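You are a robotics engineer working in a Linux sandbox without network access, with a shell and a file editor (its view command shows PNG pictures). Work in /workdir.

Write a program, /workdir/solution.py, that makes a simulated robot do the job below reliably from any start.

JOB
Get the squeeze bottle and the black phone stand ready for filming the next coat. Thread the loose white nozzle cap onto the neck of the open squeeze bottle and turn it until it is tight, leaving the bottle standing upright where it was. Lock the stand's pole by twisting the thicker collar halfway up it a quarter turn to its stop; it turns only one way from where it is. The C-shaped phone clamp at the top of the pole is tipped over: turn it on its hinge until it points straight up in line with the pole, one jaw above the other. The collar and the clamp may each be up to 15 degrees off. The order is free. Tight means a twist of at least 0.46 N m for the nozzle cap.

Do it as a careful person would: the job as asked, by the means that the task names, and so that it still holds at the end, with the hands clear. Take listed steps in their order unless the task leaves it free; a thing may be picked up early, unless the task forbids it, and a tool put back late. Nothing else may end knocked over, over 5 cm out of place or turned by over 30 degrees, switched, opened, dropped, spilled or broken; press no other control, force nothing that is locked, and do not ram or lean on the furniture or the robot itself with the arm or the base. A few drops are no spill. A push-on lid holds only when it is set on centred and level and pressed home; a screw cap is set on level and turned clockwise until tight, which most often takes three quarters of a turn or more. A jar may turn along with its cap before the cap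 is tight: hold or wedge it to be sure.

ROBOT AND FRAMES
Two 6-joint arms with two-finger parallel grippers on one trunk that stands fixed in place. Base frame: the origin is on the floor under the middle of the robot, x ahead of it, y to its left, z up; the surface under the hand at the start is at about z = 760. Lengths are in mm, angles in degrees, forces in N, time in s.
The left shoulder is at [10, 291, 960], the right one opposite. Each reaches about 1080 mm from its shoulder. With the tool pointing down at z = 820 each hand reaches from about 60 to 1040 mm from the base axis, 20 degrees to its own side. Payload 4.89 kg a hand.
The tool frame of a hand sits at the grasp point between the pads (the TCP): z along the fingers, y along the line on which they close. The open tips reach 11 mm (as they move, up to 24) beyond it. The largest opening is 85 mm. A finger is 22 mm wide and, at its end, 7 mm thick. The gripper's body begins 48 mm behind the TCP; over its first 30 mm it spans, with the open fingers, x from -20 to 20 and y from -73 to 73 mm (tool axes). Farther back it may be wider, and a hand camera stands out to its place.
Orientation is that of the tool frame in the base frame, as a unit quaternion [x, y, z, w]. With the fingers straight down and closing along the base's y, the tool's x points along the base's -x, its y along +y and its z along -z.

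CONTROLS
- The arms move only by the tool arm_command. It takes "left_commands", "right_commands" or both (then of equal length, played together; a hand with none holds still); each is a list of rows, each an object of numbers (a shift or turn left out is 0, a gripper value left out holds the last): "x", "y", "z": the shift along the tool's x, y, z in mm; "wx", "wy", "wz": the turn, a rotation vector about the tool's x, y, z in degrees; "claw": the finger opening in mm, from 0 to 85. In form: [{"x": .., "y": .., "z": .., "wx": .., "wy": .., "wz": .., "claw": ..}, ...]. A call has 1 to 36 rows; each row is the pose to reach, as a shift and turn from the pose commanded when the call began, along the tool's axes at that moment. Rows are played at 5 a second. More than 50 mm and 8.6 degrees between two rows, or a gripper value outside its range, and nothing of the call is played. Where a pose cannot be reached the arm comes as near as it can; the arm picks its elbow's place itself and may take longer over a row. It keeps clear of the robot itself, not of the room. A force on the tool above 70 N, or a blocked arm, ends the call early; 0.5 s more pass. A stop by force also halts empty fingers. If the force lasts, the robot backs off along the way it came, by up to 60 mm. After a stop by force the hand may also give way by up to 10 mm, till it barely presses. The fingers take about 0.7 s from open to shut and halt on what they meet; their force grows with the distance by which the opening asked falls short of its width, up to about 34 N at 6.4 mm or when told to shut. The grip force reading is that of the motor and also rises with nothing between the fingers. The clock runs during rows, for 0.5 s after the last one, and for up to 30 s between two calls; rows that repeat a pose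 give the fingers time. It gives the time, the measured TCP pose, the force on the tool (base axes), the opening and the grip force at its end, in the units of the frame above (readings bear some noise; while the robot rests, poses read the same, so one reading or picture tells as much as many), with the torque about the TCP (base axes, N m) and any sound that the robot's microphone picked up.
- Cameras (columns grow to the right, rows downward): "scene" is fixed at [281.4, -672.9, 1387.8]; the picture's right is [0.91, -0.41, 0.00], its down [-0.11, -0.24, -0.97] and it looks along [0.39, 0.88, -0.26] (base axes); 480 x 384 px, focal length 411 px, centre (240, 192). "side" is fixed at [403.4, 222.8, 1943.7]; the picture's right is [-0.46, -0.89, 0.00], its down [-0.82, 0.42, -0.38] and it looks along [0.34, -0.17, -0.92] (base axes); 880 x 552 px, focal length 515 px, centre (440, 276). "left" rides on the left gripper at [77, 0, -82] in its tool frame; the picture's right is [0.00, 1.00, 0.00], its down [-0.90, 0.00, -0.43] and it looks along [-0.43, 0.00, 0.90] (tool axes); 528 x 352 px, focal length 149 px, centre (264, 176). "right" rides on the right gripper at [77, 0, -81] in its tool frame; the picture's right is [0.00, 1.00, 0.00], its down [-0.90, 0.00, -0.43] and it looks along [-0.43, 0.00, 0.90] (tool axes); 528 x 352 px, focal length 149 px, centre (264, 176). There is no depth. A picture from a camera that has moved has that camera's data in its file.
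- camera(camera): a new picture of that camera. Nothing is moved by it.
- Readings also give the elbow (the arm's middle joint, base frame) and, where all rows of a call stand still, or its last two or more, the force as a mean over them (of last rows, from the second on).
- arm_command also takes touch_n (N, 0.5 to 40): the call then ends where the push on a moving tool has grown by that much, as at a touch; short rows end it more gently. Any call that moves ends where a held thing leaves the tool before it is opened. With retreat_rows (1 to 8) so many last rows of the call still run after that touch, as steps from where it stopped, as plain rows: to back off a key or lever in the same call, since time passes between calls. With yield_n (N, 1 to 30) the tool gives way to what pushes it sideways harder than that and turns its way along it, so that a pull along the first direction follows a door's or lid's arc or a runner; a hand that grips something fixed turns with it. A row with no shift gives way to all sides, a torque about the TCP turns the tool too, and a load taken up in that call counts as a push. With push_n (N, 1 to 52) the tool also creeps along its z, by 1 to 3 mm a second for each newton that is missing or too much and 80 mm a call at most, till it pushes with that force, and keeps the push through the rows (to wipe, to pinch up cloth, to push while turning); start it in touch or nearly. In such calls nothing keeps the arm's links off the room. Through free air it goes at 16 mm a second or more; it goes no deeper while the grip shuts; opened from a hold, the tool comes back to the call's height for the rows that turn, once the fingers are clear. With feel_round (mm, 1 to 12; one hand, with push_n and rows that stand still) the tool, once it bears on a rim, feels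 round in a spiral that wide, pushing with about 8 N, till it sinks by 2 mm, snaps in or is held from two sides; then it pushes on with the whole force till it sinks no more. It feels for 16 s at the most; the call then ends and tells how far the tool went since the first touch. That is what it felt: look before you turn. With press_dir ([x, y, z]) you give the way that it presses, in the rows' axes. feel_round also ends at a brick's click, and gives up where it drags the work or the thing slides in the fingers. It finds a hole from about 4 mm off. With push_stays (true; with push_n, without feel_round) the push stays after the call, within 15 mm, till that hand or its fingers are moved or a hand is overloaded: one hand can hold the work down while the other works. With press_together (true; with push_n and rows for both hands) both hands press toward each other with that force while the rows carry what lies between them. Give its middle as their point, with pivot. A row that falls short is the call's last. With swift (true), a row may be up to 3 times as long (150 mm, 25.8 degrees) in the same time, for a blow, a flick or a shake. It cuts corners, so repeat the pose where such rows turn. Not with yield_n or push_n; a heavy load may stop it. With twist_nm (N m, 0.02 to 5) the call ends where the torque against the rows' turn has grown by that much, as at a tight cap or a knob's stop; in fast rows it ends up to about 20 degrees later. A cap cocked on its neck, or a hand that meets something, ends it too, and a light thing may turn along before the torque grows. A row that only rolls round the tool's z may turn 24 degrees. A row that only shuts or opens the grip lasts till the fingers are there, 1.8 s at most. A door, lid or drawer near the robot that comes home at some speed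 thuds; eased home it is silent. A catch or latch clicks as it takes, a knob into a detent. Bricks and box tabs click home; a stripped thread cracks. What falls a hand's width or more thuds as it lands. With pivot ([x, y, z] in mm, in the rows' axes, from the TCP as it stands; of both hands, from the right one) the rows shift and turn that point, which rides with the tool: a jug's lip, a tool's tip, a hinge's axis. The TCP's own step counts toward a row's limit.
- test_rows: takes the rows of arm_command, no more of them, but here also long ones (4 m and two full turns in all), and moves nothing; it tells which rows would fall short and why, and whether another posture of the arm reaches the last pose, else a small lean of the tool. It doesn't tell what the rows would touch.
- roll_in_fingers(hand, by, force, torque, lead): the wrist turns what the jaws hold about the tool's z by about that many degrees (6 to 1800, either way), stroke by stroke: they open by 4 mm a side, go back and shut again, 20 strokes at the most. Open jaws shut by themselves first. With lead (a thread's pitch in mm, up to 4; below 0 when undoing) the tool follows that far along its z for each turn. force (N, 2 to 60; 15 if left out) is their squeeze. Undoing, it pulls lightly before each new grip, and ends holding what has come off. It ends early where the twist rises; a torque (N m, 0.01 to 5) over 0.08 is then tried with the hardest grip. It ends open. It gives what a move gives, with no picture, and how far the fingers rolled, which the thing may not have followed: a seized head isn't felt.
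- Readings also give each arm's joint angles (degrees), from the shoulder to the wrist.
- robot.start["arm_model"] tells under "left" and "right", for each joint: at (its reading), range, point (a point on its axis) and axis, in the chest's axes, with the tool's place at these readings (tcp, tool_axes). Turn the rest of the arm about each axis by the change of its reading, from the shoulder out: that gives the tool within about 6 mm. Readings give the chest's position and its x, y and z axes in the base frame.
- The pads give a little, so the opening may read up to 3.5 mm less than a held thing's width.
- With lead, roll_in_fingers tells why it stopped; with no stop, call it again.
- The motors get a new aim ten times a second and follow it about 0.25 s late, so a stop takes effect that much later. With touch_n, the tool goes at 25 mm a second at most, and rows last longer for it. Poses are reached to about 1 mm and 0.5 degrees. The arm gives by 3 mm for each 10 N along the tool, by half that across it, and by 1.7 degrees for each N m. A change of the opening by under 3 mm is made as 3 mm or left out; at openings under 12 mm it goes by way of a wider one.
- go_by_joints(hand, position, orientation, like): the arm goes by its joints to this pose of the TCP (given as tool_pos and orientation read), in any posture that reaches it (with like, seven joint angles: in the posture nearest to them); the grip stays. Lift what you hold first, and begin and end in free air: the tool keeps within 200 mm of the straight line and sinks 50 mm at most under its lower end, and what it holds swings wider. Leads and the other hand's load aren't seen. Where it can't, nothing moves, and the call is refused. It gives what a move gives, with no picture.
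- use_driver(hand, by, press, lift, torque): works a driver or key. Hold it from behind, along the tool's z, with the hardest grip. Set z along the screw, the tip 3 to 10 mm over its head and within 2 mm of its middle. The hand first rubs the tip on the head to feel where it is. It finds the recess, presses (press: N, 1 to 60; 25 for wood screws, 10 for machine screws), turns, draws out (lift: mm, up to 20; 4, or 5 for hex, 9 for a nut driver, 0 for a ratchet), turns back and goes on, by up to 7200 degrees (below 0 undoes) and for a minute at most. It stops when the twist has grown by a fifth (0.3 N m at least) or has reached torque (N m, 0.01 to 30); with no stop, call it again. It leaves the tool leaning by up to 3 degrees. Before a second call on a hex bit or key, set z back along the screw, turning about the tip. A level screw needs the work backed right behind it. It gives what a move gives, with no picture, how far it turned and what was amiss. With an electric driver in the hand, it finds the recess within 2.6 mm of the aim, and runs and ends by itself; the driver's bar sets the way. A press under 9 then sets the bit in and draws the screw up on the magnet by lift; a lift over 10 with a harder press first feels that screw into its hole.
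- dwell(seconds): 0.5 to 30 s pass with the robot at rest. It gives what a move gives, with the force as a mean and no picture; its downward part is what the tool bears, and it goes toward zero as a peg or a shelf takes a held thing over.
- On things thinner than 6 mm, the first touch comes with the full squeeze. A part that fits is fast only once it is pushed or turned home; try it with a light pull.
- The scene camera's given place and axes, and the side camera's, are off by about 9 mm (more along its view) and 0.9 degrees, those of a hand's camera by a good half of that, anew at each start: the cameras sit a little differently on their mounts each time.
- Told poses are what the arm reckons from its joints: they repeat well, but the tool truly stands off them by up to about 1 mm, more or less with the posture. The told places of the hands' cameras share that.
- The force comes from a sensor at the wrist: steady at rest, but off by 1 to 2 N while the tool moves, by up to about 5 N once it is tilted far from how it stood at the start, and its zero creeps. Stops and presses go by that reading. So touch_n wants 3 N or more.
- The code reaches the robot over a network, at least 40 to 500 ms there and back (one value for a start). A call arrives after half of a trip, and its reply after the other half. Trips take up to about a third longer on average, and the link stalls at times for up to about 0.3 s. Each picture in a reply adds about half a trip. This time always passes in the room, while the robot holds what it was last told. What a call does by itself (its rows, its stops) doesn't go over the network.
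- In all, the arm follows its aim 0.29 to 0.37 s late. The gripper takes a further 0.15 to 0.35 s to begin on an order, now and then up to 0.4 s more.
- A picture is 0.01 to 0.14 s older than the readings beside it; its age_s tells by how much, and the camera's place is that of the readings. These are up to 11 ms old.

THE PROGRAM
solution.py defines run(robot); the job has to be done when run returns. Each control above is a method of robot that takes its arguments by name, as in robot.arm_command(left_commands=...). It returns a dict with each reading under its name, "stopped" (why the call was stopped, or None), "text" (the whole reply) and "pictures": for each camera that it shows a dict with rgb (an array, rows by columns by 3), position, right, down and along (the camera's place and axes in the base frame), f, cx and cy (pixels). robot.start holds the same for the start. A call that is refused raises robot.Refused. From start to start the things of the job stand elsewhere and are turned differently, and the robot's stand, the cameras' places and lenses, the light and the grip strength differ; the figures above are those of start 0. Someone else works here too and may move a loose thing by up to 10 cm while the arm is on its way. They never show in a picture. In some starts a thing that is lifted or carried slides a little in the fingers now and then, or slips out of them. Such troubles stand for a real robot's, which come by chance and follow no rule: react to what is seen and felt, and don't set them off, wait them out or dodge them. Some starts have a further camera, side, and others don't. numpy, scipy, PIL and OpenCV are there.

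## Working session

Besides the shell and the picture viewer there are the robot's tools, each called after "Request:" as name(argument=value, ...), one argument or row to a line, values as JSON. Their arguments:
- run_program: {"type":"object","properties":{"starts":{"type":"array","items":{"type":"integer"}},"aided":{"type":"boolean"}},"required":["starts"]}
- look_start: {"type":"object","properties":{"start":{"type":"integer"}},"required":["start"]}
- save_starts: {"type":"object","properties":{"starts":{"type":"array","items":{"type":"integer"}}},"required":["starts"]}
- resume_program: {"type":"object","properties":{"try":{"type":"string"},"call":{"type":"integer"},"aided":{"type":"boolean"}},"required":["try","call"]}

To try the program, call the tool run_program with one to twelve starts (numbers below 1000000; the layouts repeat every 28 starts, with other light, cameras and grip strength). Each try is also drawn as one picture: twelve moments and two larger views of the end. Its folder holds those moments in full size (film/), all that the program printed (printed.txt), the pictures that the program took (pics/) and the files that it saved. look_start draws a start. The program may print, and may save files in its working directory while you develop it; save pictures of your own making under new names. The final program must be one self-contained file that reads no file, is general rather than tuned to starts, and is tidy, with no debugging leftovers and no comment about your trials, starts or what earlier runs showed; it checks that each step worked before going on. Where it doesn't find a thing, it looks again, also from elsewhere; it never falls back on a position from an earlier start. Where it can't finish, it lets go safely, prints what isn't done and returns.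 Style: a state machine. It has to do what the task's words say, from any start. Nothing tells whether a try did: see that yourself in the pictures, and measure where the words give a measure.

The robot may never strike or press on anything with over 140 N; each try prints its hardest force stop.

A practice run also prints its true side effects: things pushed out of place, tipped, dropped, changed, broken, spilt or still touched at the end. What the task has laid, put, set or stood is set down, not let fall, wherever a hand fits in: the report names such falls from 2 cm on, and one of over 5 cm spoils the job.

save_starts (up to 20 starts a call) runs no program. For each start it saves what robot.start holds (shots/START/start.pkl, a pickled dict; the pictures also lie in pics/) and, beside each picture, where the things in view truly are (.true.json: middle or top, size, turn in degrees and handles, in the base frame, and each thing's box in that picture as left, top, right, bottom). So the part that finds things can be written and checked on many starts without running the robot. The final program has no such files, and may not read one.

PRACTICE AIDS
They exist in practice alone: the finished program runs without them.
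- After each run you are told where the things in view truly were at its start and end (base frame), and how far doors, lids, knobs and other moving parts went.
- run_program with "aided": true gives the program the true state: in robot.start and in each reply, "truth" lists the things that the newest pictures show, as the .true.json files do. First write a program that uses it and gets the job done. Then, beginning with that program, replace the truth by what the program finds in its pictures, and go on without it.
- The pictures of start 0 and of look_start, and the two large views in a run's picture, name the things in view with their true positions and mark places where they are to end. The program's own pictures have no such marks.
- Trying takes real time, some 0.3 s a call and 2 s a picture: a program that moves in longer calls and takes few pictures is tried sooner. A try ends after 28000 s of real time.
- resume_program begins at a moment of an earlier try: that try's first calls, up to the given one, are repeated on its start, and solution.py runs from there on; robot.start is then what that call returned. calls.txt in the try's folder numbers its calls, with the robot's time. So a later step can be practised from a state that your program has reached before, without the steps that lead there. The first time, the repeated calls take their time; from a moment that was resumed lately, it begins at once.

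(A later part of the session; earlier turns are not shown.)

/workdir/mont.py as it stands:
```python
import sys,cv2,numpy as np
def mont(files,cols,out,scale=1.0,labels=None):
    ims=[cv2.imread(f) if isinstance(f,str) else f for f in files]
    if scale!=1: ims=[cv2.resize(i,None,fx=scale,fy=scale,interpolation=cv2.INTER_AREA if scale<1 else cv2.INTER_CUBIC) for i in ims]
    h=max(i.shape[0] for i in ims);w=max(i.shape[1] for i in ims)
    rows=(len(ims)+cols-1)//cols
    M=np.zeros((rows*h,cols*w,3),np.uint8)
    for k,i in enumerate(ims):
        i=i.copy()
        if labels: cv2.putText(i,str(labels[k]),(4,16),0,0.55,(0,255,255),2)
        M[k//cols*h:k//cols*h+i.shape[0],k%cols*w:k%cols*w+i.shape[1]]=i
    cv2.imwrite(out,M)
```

View /workdir/v/a.png

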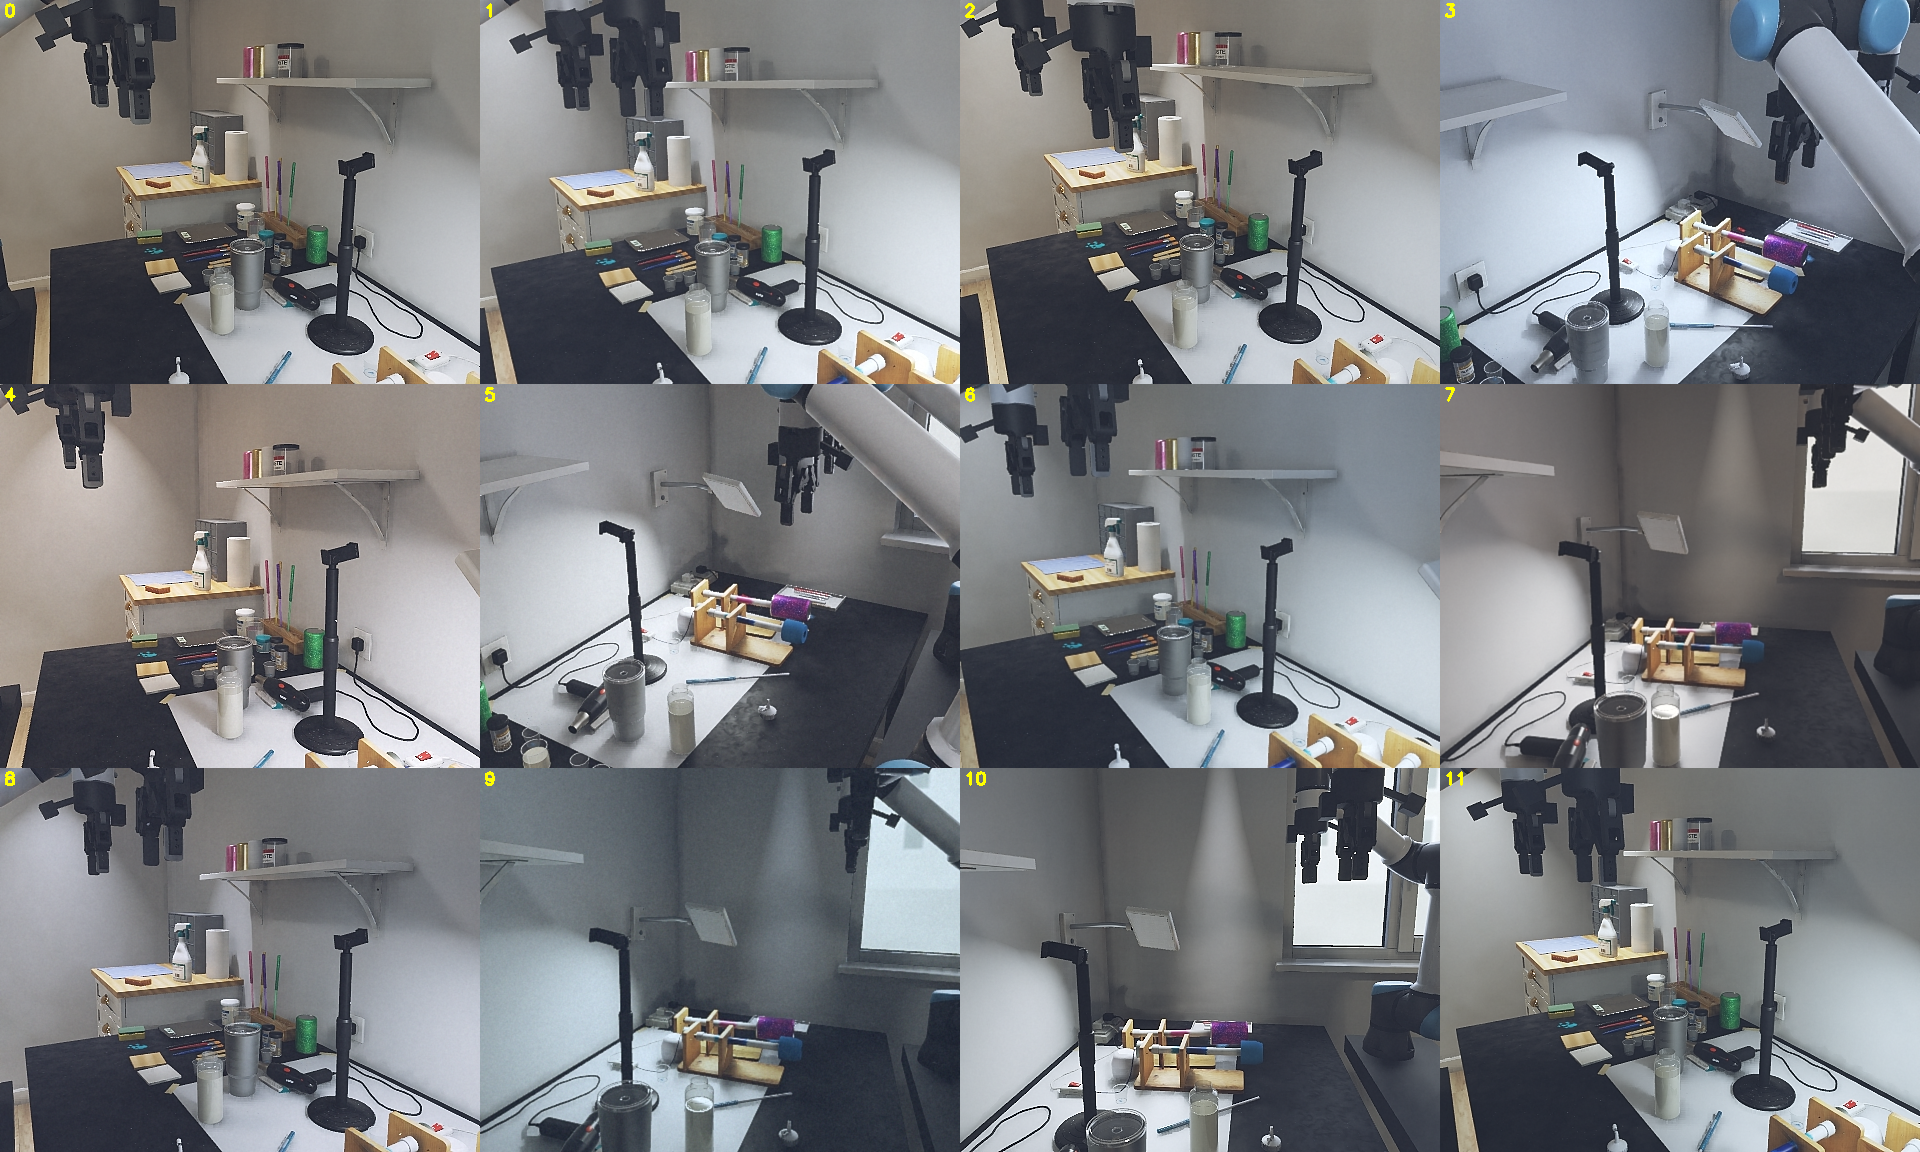

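View /workdir/v/b.png

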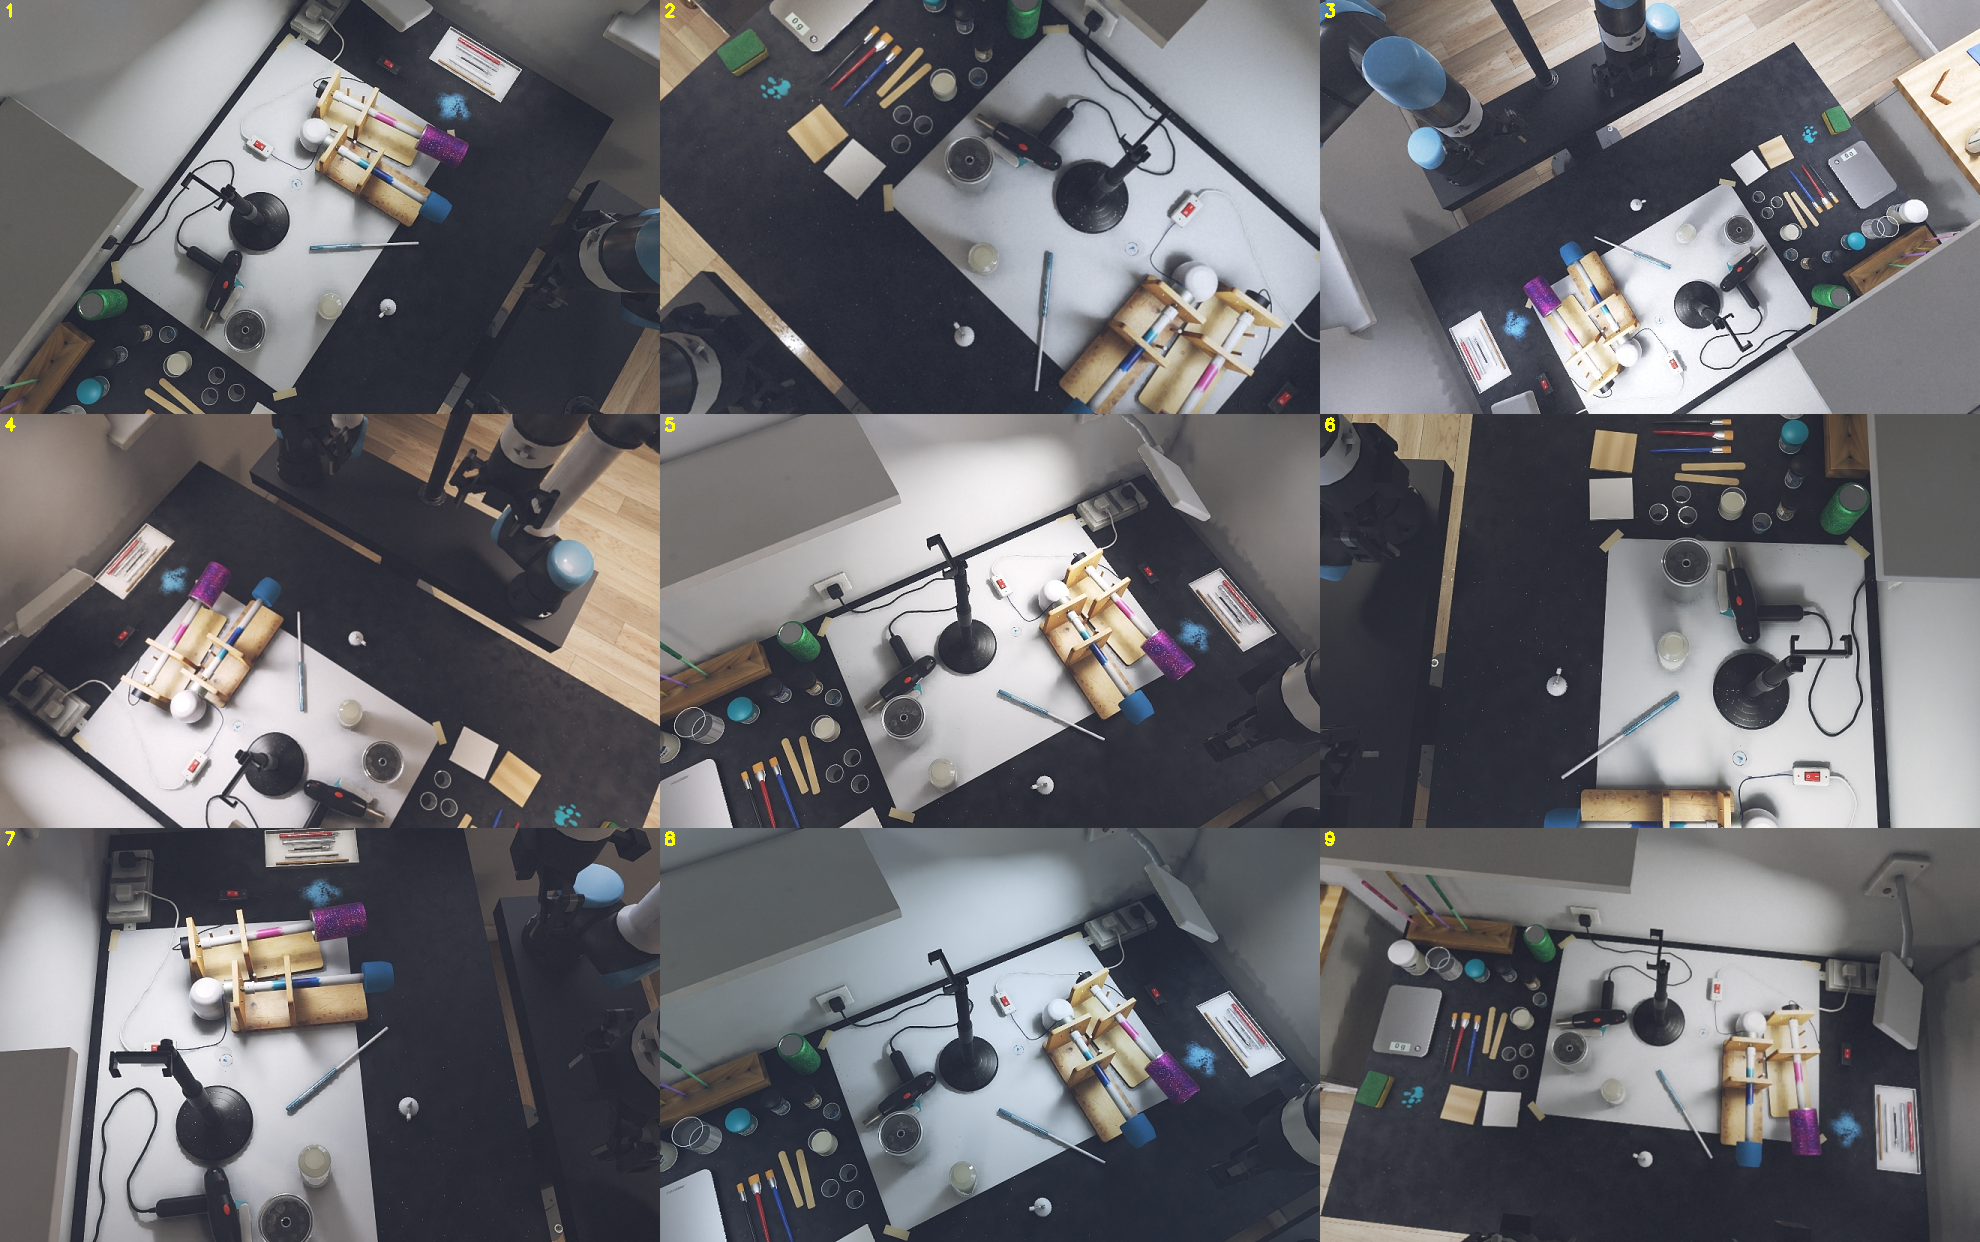

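```bash
cd /workdir; cat > util.py <<'E'
import json,glob,pickle,numpy as np,cv2
from mont import mont
def load(s): return pickle.load(open(f'/workdir/shots/{s}/start.pkl','rb'))
def truth(s):
    th={}
    for f in glob.glob(f'/workdir/shots/{s}/pics/*.true.json'):
        for t in json.load(open(f))['things']: th[t['name']]=t
    return th
def proj(p,X):
    d=np.asarray(X,float)-np.asarray(p['position'])
    z=d@np.asarray(p['along'])
    return np.stack([p['cx']+p['f']*(d@np.asarray(p['right']))/z,p['cy']+p['f']*(d@np.asarray(p['down']))/z],-1)
def crop(p,X,r,size=320,gamma=1):
    u,v=proj(p,X); z=(np.asarray(X)-p['position'])@p['along']; h=r*p['f']/z
    s=size/(2*h)
    M=np.array([[s,0,size/2-s*u],[0,s,size/2-s*v]])
    im=cv2.warpAffine(p['rgb'][:,:,::-1].copy(),M,(size,size),flags=cv2.INTER_CUBIC)
    if gamma!=1: im=(255*(im/255.)**gamma).astype(np.uint8)
    return im
E
python3 -c "
from util import *
ims=[]
for s,c in [(0,'scene'),(4,'scene'),(7,'scene'),(13,'scene'),(26,'scene'),(27,'scene'),(6,'side'),(7,'side'),(12,'side'),(1,'side'),(8,'side'),(25,'side')]:
    d=load(s);t=truth(s)
    ims.append(crop(d['pictures'][c],t['phone holder']['centre'],80,320,0.5))
for s,c in [(0,'scene'),(4,'scene'),(7,'scene'),(13,'scene'),(26,'scene'),(27,'scene')]:
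    d=load(s);t=truth(s)
    ims.append(crop(d['pictures'][c],t['stand twist clutch']['centre'],80,320,0.5))
for s,c in [(0,'scene'),(4,'scene'),(7,'scene'),(13,'scene'),(26,'scene'),(27,'scene')]:
    d=load(s);t=truth(s)
    ims.append(crop(d['pictures'][c],t['squeeze bottle']['centre'],110,320))
mont(ims,6,'v/a.png')
"
```

```text
(no output)
```

View /workdir/v/a.png

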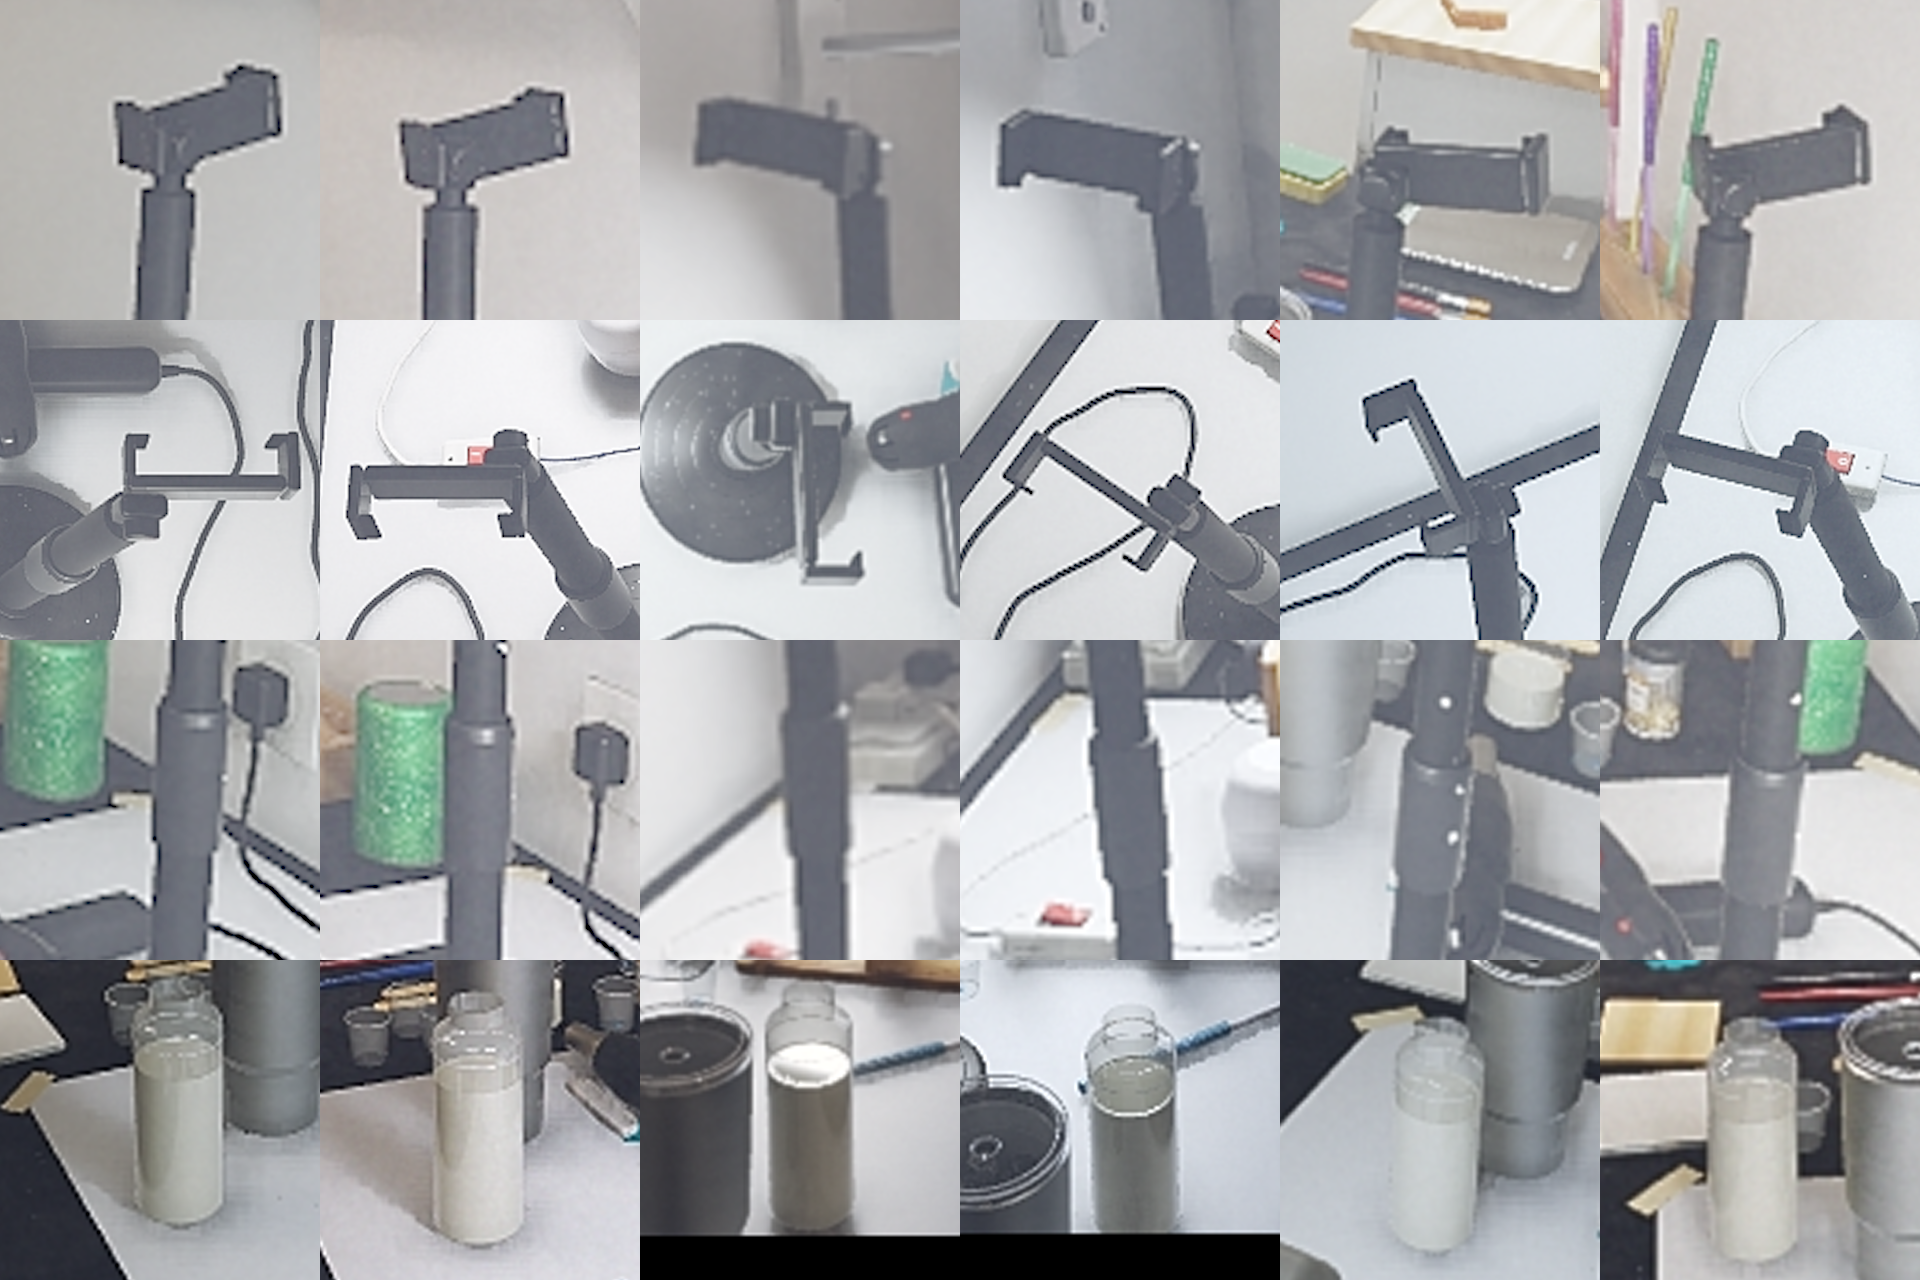

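```bash
cd /workdir; cat >> util.py <<'E'
def ray(p,u,v):
    d=np.asarray(p['along'])+(u-p['cx'])/p['f']*np.asarray(p['right'])+(v-p['cy'])/p['f']*np.asarray(p['down'])
    return d/np.linalg.norm(d)
def onz(p,u,v,z):
    d=ray(p,u,v);o=np.asarray(p['position']);return o+d*(z-o[2])/d[2]
def ortho(p,z,x0,x1,y0,y1,res=1.0):
    xs=np.arange(x1,x0,-res);ys=np.arange(y1,y0,-res)
    X,Y=np.meshgrid(xs,ys,indexing='ij')
    uv=proj(p,np.stack([X,Y,np.full_like(X,z)],-1)).astype(np.float32)
    return cv2.remap(p['rgb'][:,:,::-1].copy(),uv[...,0],uv[...,1],cv2.INTER_LINEAR)
E
python3 -c "
from util import *
ims=[]
for s in range(28):
    d=load(s);t=truth(s)
    o=np.array(t['stand twist clutch']['centre'])-[862,53,971]
    ims.append(ortho(d['pictures']['side'],765,250+o[0],1100+o[0],-350+o[1],550+o[1],3.3))
mont(ims,7,'v/a.png',1,list(range(28)))
p=load(0)['pictures']['side']
print(onz(p,498,434,775),onz(p,345,355,940),onz(p,400,190,761),onz(p,565,384,765),onz(p,450,332,765),onz(p,603,347,870),onz(p,570,362,770),onz(p,700,450,761),onz(p,340,465,761))
"
```

```text
[442.50060106  60.75212715 775.        ] [706.31242688 279.00704    940.        ] [1105.76682763  -17.87404072  761.        ] [ 468.26058088 -130.53629084  765.        ] [696.58895444  45.70603851 765.        ] [ 492.03288697 -213.51585204  870.        ] [ 505.50817034 -166.50682774  770.        ] [ 212.68223699 -316.34931594  761.        ] [542.80411633 393.80287685 761.        ]
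```

View /workdir/v/a.png

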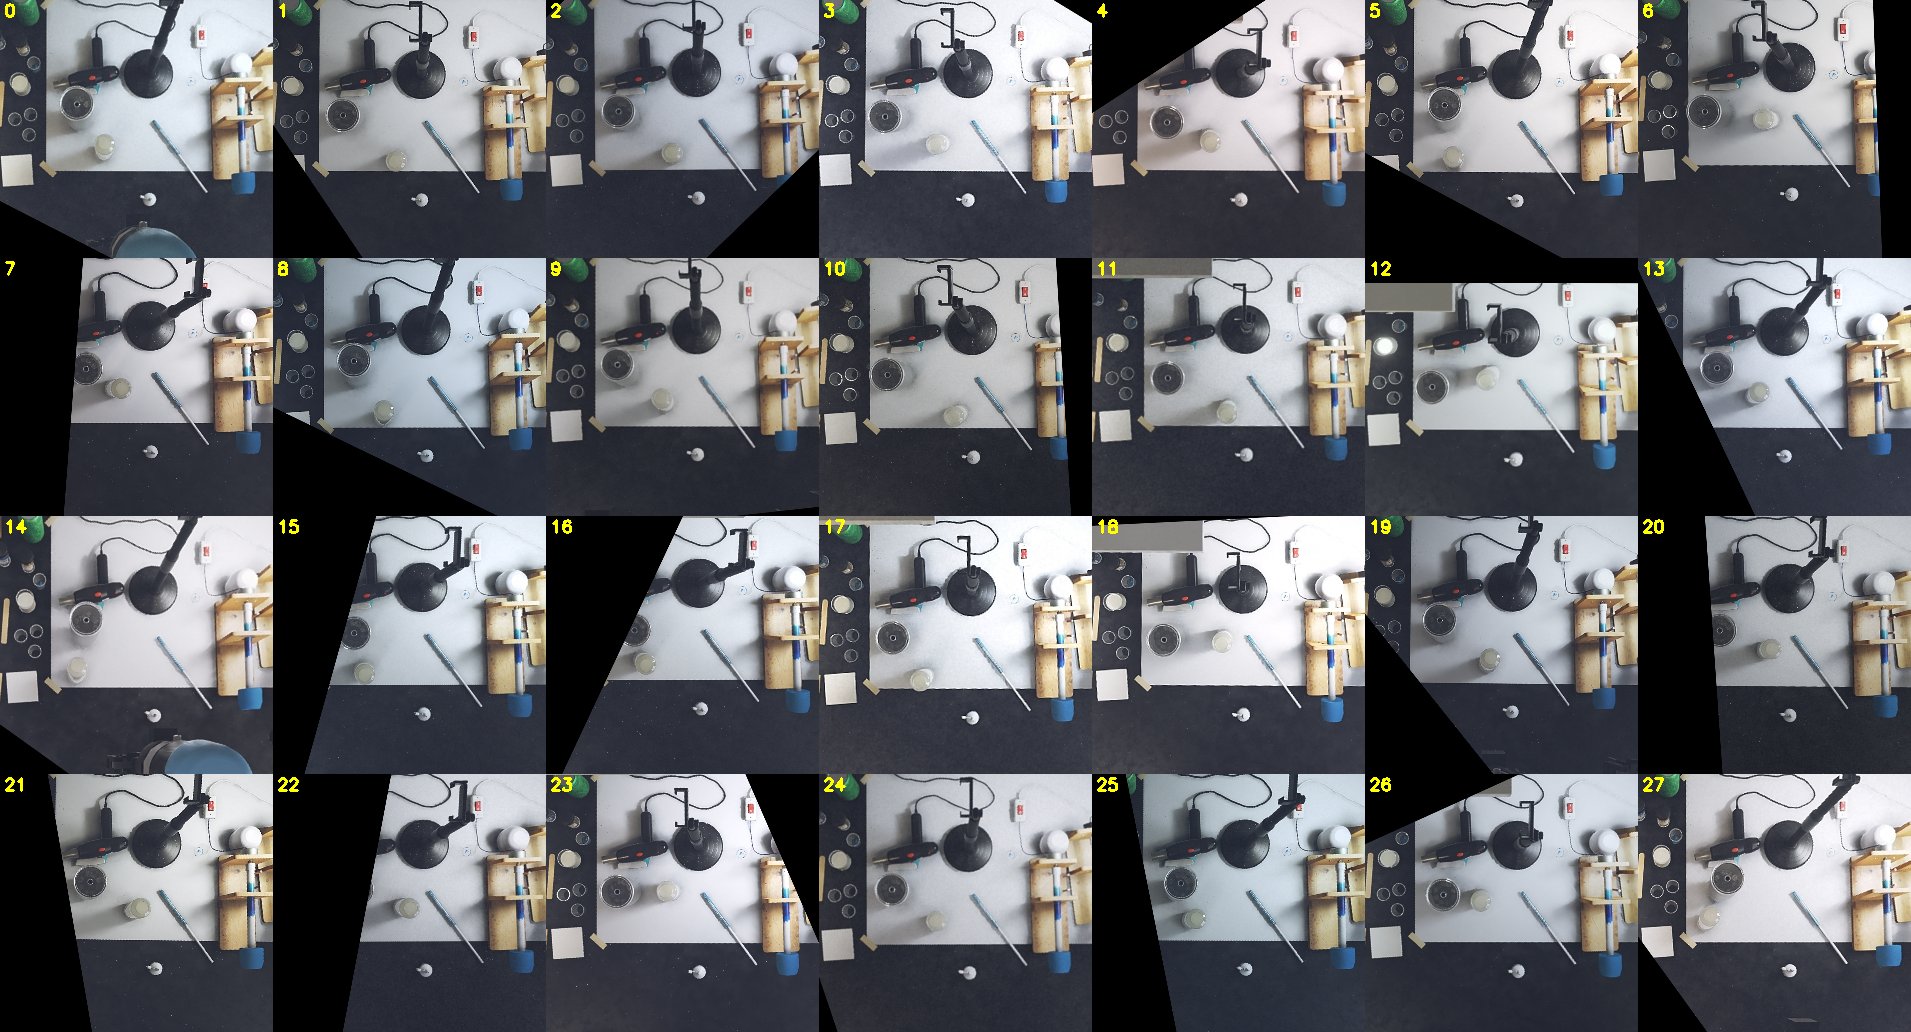

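```bash
cd /workdir; cat > lib0.py <<'E'
import math, pickle
import numpy as np
from scipy.spatial.transform import Rotation as Rot

def unit(v):
    v=np.asarray(v,float); return v/np.linalg.norm(v)
def frame(z,x):
    z=unit(z); x=np.asarray(x,float); x=unit(x-z*(x@z)); return np.column_stack([x,np.cross(z,x),z])
def hd(a): a=math.radians(a); return np.array([math.cos(a),math.sin(a),0])
UP=np.array([0,0,1.])
def down(yaw=0): return frame(-UP,-hd(yaw))
def level(yaw,pitch=0):
    p=math.radians(pitch); return frame(hd(yaw)*math.cos(p)-UP*math.sin(p),UP)
def rot(ax,deg): return Rot.from_rotvec(unit(ax)*math.radians(deg)).as_matrix()
class B:
    def __init__(s,robot):
        s.r=robot; s.last=robot.start; s.n=0
    def pose(s,h):
        return np.array(s.last[h+'_tool_pos'],float),Rot.from_quat(s.last[h+'_orientation']).as_matrix()
    def rows(s,h,poses,claw=None):
        p0,R0=s.pose(h); out=[]
        for p,R in poses:
            d=R0.T@(p-p0); w=Rot.from_matrix(R0.T@R).as_rotvec(degrees=True)
            r=dict(zip(('x','y','z','wx','wy','wz'),map(float,[*d,*w])))
            if claw is not None: r['claw']=claw
            out.append(r)
        return out
    def log(s,h,tag=''):
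        l=s.last
        print(tag,h,'t',l['time'],l[h+'_tool_pos'],'F',l[h+'_force'],'T',l[h+'_wrist_torque'],'w',l[h+'_gripper_width'],l[h+'_grip_force'],'q',l[h+'_joint angles'],l['stopped'])
    def play(s,h,poses,claw=None,**kw):
        s.last=s.r.arm_command(**{h+'_commands':s.rows(h,poses,claw)},**kw); s.log(h); return s.last
    def move(s,h,p,R=None,claw=None,step=40,ang=8,**kw):
        p0,R0=s.pose(h); p=np.asarray(p,float)
        if R is None:R=R0
        w=Rot.from_matrix(R0.T@R).as_rotvec()
        n=max(1,math.ceil(max(np.linalg.norm(p-p0)/step,math.degrees(np.linalg.norm(w))/ang)))
        ps=[(p0+(p-p0)*k/n,R0@Rot.from_rotvec(w*k/n).as_matrix()) for k in range(1,n+1)]
        for i in range(0,n,36):
            r=s.play(h,ps[i:i+36],claw,**kw)
            if r['stopped']:break
        return r
    def grip(s,h,w):
        s.last=s.r.arm_command(**{h+'_commands':[{'claw':w}]}); s.log(h,'grip'); return s.last
    def go(s,h,p,R,like=None):
        kw={} if like is None else {'like':[float(a) for a in like]}
        s.last=s.r.go_by_joints(hand=h,position=[float(a) for a in p],orientation=[float(a) for a in Rot.from_matrix(R).as_quat()],**kw); s.log(h,'go'); return s.last
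    def pic(s,c,name=None):
        r=s.r.camera(camera=c); p=r['pictures'][c]
        if name: pickle.dump(dict(p,state={k:v for k,v in s.last.items() if k!='pictures'},truth=r.get('truth')),open(name+'.pkl','wb'))
        return p
E
cat > ex1.py <<'E'
def run(robot):
    b=B(robot)
    print(robot.start.get('truth'))
    r=b.move('left',[350,420,1250])
    print(r['text']); print(list(r.keys()), list(r.get('pictures',{})))
    b.move('right',[470,60,950],down(0)); b.pic('right','cap1')
    b.move('right',[443,60,860],down(0)); b.pic('right','cap2')
    b.move('right',[443,60,860],down(70)); b.pic('right','cap3')
    b.move('right',[480,60,1050],down(0))
    b.move('right',[606,199,1050],down(0)); b.pic('right','bot1')
    b.move('right',[606,199,970],down(0)); b.pic('right','bot2')
    b.move('right',[606,199,1050],down(0))
    b.move('right',[400,-250,1200],down(0))
    r=b.go('left',[500,330,1100],level(-45),like=[0,30,0,90,210,-45,0])
    print(r['text'])
    b.pic('left','l1');b.pic('scene','s1');b.pic('side','s2')
E
cat lib0.py ex1.py > solution.py
```

```text
(no output)
```

Request:
run_program(
  starts=[0],
  aided=true,
)

```text
start 0: the program ran to its end; ended at 26 s after 18 calls; force stops 0; side effects: none; picture: runs/003_start0/film.png
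truly, at the start (base frame, mm): squeeze bottle middle [606.0, 199.0, 842.0], turned -114.0 degrees; stand twist clutch middle [862.0, 53.0, 971.0], turned to 90.0 degrees (shut 0.0, open 90.0); phone holder middle [880.0, 64.0, 1189.0], turned to 80.0 degrees (shut 0.0, open 80.0)
truly, at the end (base frame, mm): squeeze bottle middle [606.0, 199.0, 842.0], turned -114.0 degrees; stand twist clutch middle [862.0, 53.0, 971.0], turned to 90.0 degrees (shut 0.0, open 90.0); phone holder middle [880.0, 64.0, 1189.0], turned to 80.0 degrees (shut 0.0, open 80.0); clear cup lid middle [713.0, 283.0, 933.0], turned -90.0 degrees; crumpled paper scrap middle [685.0, 290.0, 891.0], turned -54.0 degrees; crumpled paper scrap middle [701.0, 305.0, 892.0], turned 116.0 degrees; crumpled paper scrap middle [701.0, 249.0, 888.0], turned -118.0 degrees; crumpled paper scrap middle [725.0, 308.0, 888.0], turned -142.0 degrees; crumpled paper scrap middle [714.0, 281.0, 869.0], turned 163.0 degrees; crumpled paper scrap middle [726.0, 251.0, 889.0], turned -29.0 degrees; crumpled paper scrap middle [702.0, 288.0, 857.0], turned -169.0 degrees; crumpled paper scrap middle [736.0, 302.0, 875.0], turned 160.0 degrees; crumpled paper scrap middle [742.0, 267.0, 888.0], turned -20.0 degrees; crumpled paper scrap middle [710.0, 273.0, 849.0], turned 134.0 degrees; crumpled paper scrap middle [745.0, 282.0, 878.0], turned -160.0 degrees; steel drying cup middle [713.0, 279.0, 848.0], turned -90.0 degrees
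truly, parts that move: stand twist clutch turns from 0 (shut) to 90 (open) degrees: 90 at the start, 90 to 90 on the way, 90 at the end; phone holder turns from 0 (shut) to 80 (open) degrees: 80 at the start, 80 to 80 on the way, 80 at the end; bottle tip cap turns from 0 (shut) to 100 (open) degrees: 72 at the start, 72 to 72 on the way, 72 at the end; left turner arm turns from 0 (shut) to 360 (open) degrees: 0 at the start, 0 to 0 on the way, 0 at the end; right turner arm turns from 0 (shut) to 360 (open) degrees: -0 at the start, -0 to -0 on the way, -0 at the end
[-0.1, -0.1, 960.0]
chest axes: [[1.0, 0.0, 0.0001], [0.0, 1.0, 0.0001], [-0.0001, -0.0001, 1.0]]
['stopped', 'text', 'time', 'left_tool_pos', 'left_orientation', 'left_force', 'left_wrist_torque', 'left_gripper_width', 'left_grip_force', 'left_joint angles', 'left_elbow', 'right_tool_pos', 'right_orientation', 'right_force', 'right_wrist_torque', 'right_gripper_width', 'right_grip_force', 'right_joint angles', 'right_elbow', "left joints allow a turn about the tool's z of", 'chest position', 'chest axes', 'truth', 'pictures'] []
 right t 5.4 [470.3, 60.2, 950.3] F [0.4, 0.2, 0.3] T [-0.02, 0.03, 0.0] w 85.2 0.1 q [37.3, 22.2, 0.0, 92.1, 114.1, 90.1, 37.3] None
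 right t 7.1 [442.8, 60.4, 859.8] F [0.1, 0.3, 0.2] T [-0.05, 0.03, 0.0] w 85.2 0.1 q [38.8, 26.3, 0.0, 101.3, 127.8, 89.8, 38.9] None
 right t 10.2 [443.7, 59.7, 860.0] F [0.0, 0.2, 0.4] T [-0.02, 0.0, -0.01] w 85.2 0.2 q [38.8, 26.3, 0.0, 101.2, 127.6, 90.2, -31.5] None
 right t 13.2 [479.5, 60.1, 1050.1] F [-0.5, -0.1, -0.7] T [0.0, -0.07, -0.02] w 85.2 0.1 q [36.7, 18.8, 0.0, 81.7, 100.7, 90.0, 37.0] None
 right t 15.0 [605.3, 199.3, 1048.5] F [0.0, 0.0, -0.5] T [0.01, -0.01, -0.01] w 85.2 0.1 q [39.2, 50.6, 0.0, 30.4, 80.7, 89.8, 38.9] None
 right t 16.5 [606.8, 198.6, 970.5] F [0.0, 0.6, 0.1] T [-0.08, -0.01, 0.0] w 85.2 0.0 q [39.2, 49.6, 0.0, 43.8, 93.4, 90.2, 39.5] None
 right t 18.1 [606.1, 199.5, 1049.5] F [0.1, 0.3, -0.8] T [-0.05, 0.02, -0.01] w 85.2 0.1 q [39.3, 50.3, 0.0, 30.9, 81.3, 90.2, 39.5] None
 right t 21.7 [402.6, -251.0, 1200.9] F [0.1, 0.2, 0.1] T [-0.02, 0.03, -0.01] w 85.2 0.1 q [5.6, -17.2, 0.0, 95.8, 78.4, 89.9, 5.3] None
go left t 24.9 [500.5, 329.1, 1100.0] F [0.4, 3.3, -0.9] T [-0.18, -0.21, -0.3] w 85.2 0.1 q [-45.1, -23.4, 0.0, 149.2, 114.4, 0.1, 78.6] None
time: 24.9
left_tool_pos: [500.5, 329.1, 1100.0]
left_orientation: [0.654, -0.271, 0.653, 0.271]
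left_force: [0.4, 3.3, -0.9]
left_wrist_torque: [-0.18, -0.21, -0.3]
left_gripper_width: 85.2
left_grip_force: 0.1
left_joint angles: [-45.1, -23.4, 0.0, 149.2, 114.4, 0.1, 78.6]
left_elbow: [-54.0, 295.9, 1350.0]
right_tool_pos: [402.7, -251.2, 1201.0]
right_orientation: [-0.003, 1.0, 0.001, -0.003]
right_force: [0.0, 0.2, -0.4]
right_wrist_torque: [-0.02, 0.0, -0.01]
right_gripper_width: 85.2
right_grip_force: 0.2
right_joint angles: [5.6, -17.1, 0.0, 95.7, 78.2, 89.9, 5.3]
right_elbow: [-65.0, -424.9, 1365.9]
chest position: [-0.0, -0.1, 960.0]
chest axes: [[1.0, 0.0, 0.0], [0.0, 1.0, 0.0001], [0.0, -0.0001, 1.0]]
```

```bash
cd /workdir; ls runs runs/003_start0 runs/003_start0/*/; head -30 runs/003_start0/printed.txt | cut -c1-1500; cat runs/003_start0/calls.txt | cut -c1-200; python3 -c "
from util import *
ims=[pickle.load(open(f'runs/003_start0/{n}.pkl','rb'))['rgb'][:,:,::-1] for n in ['cap1','cap2','cap3','bot1','bot2','l1']]
mont(ims,2,'v/a.png',1.7)
"
```

```text
runs:
003_start0

runs/003_start0:
bot1.pkl
bot2.pkl
calls.txt
cap1.pkl
cap2.pkl
cap3.pkl
film
film.png
l1.pkl
pics
printed.txt
s1.pkl
s2.pkl
solution.py

runs/003_start0/film/:
00_0s.png
01_5s.png
02_5s.png
03_10s.png
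04_10s.png
05_17s.png
06_17s.png
07_22s.png
08_22s.png
09_25s.png
10_25s.png
11_26s.png

runs/003_start0/pics/:
000_left.json
000_left.png
000_right.json
000_right.png
000_scene.json
000_scene.png
000_side.json
000_side.png
004_right.json
004_right.png
006_right.json
006_right.png
008_right.json
008_right.png
012_right.json
012_right.png
015_right.json
015_right.png
020_left.json
020_left.png
021_scene.json
021_scene.png
022_side.json
022_side.png
[{'name': 'squeeze bottle', 'centre': [606.0, 199.0, 842.0], 'size': [61.0, 61.0, 162.0], 'yaw': -114.0, 'tilt': 0, 'foot_top_z': [761.0, 923.0]}, {'name': 'stand twist clutch', 'centre': [862.0, 53.0, 971.0], 'handles': [[862.0, 53.0, 971.0]], 'moves': 'turns', 'axis': [-0.01, 0.0, 1.0], 'pivot': [862.0, 53.0, 971.0], 'now': 90.0, 'shut_open': [0.0, 90.0]}, {'name': 'phone holder', 'centre': [880.0, 64.0, 1189.0], 'handles': [[903.0, 63.0, 1193.0]], 'moves': 'turns', 'axis': [0.0, 1.0, 0.0], 'pivot': [859.0, 53.0, 1186.0], 'now': 80.0, 'shut_open': [0.0, 80.0]}]
 left t 2.1 [350.0, 419.6, 1250.5] F [0.4, -0.8, -0.5] T [0.08, 0.02, -0.02] w 85.2 0.1 q [-27.7, -28.3, 0.0, 94.4, 66.0, 89.8, -27.7] None
time: 2.1
left_tool_pos: [350.0, 419.6, 1250.5]
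left_orientation: [0.0, 1.0, -0.003, 0.0]
left_force: [0.4, -0.8, -0.5]
left_wrist_torque: [0.08, 0.02, -0.02]
left_gripper_width: 85.2
left_grip_force: 0.1
left_joint angles: [-27.7, -28.3, 0.0, 94.4, 66.0, 89.8, -27.7]
left_elbow: [-115.1, 320.0, 1334.1]
right_tool_pos: [361.2, -141.6, 1340.1]
right_orientation: [0.001, 1.0, 0.0, -0.001]
right_force: [-0.2, 0.0, 0.0]
right_wrist_torque: [0.0, -0.01, -0.01]
right_gripper_width: 85.2
right_grip_force: 0.1
right_joint angles: [23.7, -6.6, 0.0, 65.9, 59.2, 90.0, 23.8]
right_elbow: [11.9, -432.9, 1381.9]
left joints allow a turn about the tool's z of: [140.0, -200.0]
chest position: [-0.1, -0.1, 960.0]
chest axes: [[1.0, 0.0, 0.0001], [0.0, 1.0, 0.0001], [-0.0001, -0.0001, 1.0]]
['stopped', 'text', 'time', 'left_tool_pos', 'left_orientation', 'left_force', 'left_wrist_torque', 'left_gripper_width', 'left_grip_force', 'left_joint angles', 'left_elbow', 'right_tool_pos', 'right_orientation', 'right_force', 'right_wrist_torque', 'right_gripper_width', 'right_grip_force', 'right_joint angles', 'right_elbow', "left joints allow a turn about the tool's z of", 'chest position', 'chest axes', 'truth', 'pictures'] []
 right t 5.4 [470.3, 60.2, 950.3] F [0.4, 0.2, 0.3] T [-0.02, 0.03, 0.0] w 85.2 0.1 q [37.3, 22.2, 0.0, 92.1, 114.1, 90.1, 37.3] None
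 right t 7.1 [442.8, 60.4, 859.8] F [0.1, 0.3, 0.2] T [-0.05, 0.03, 0.0] w 85.2 0.1 q [38.8, 26.3, 0.0, 101.3, 127.8, 89.8, 38.9] None
 right t 10.2 [443.7, 59.7, 860.0] F [0.0, 0.2, 0.4] T [-0.02, 0.0, -0.01] w 85.2 0.2 q [38.8, 26.3, 0.0, 101.2, 127.6, 90.2, -31.5] None
 right t 13.2 [479.5, 60.1, 1050.1] F [-0.5, -0.1, -0.7] T [0.0, -0.07, -0.02] w 85.2 0.1 q [36.7, 18.8, 0.0, 81.7, 100.7, 90.0, 37.0] None
 right t 15.0 [605.3, 199.3, 1048.5] F [0.0, 0.0, -0.5] T [0.01, -0.01, -0.01] w 85.2 0.1 q [39.2, 50.6, 0.0, 30.4, 80.7, 89.8, 38.9] None
 right t 16.5 [606.8, 198.6, 970.5] F [0.0, 0.6, 0.1] T [-0.08, -0.01, 0.0] w 85.2 0.0 q [39.2, 49.6, 0.0, 43.8, 93.4, 90.2, 39.5] None
 right t 18.1 [606.1, 199.5, 1049.5] F [0.1, 0.3, -0.8] T [-0.05, 0.02, -0.01] w 85.2 0.1 q [39.3, 50.3, 0.0, 30.9, 81.3, 90.2, 39.5] None
1 2.1 s arm_command
2 5.4 s arm_command
3 5.6 s camera
4 7.1 s arm_command
5 7.3 s camera
6 10.2 s arm_command
7 10.4 s camera
8 13.2 s arm_command
9 15.0 s arm_command
10 15.2 s camera
11 16.5 s arm_command
12 16.8 s camera
13 18.1 s arm_command
14 21.7 s arm_command
15 24.9 s go_by_joints
16 25.1 s camera
17 25.4 s camera
18 25.8 s camera
```

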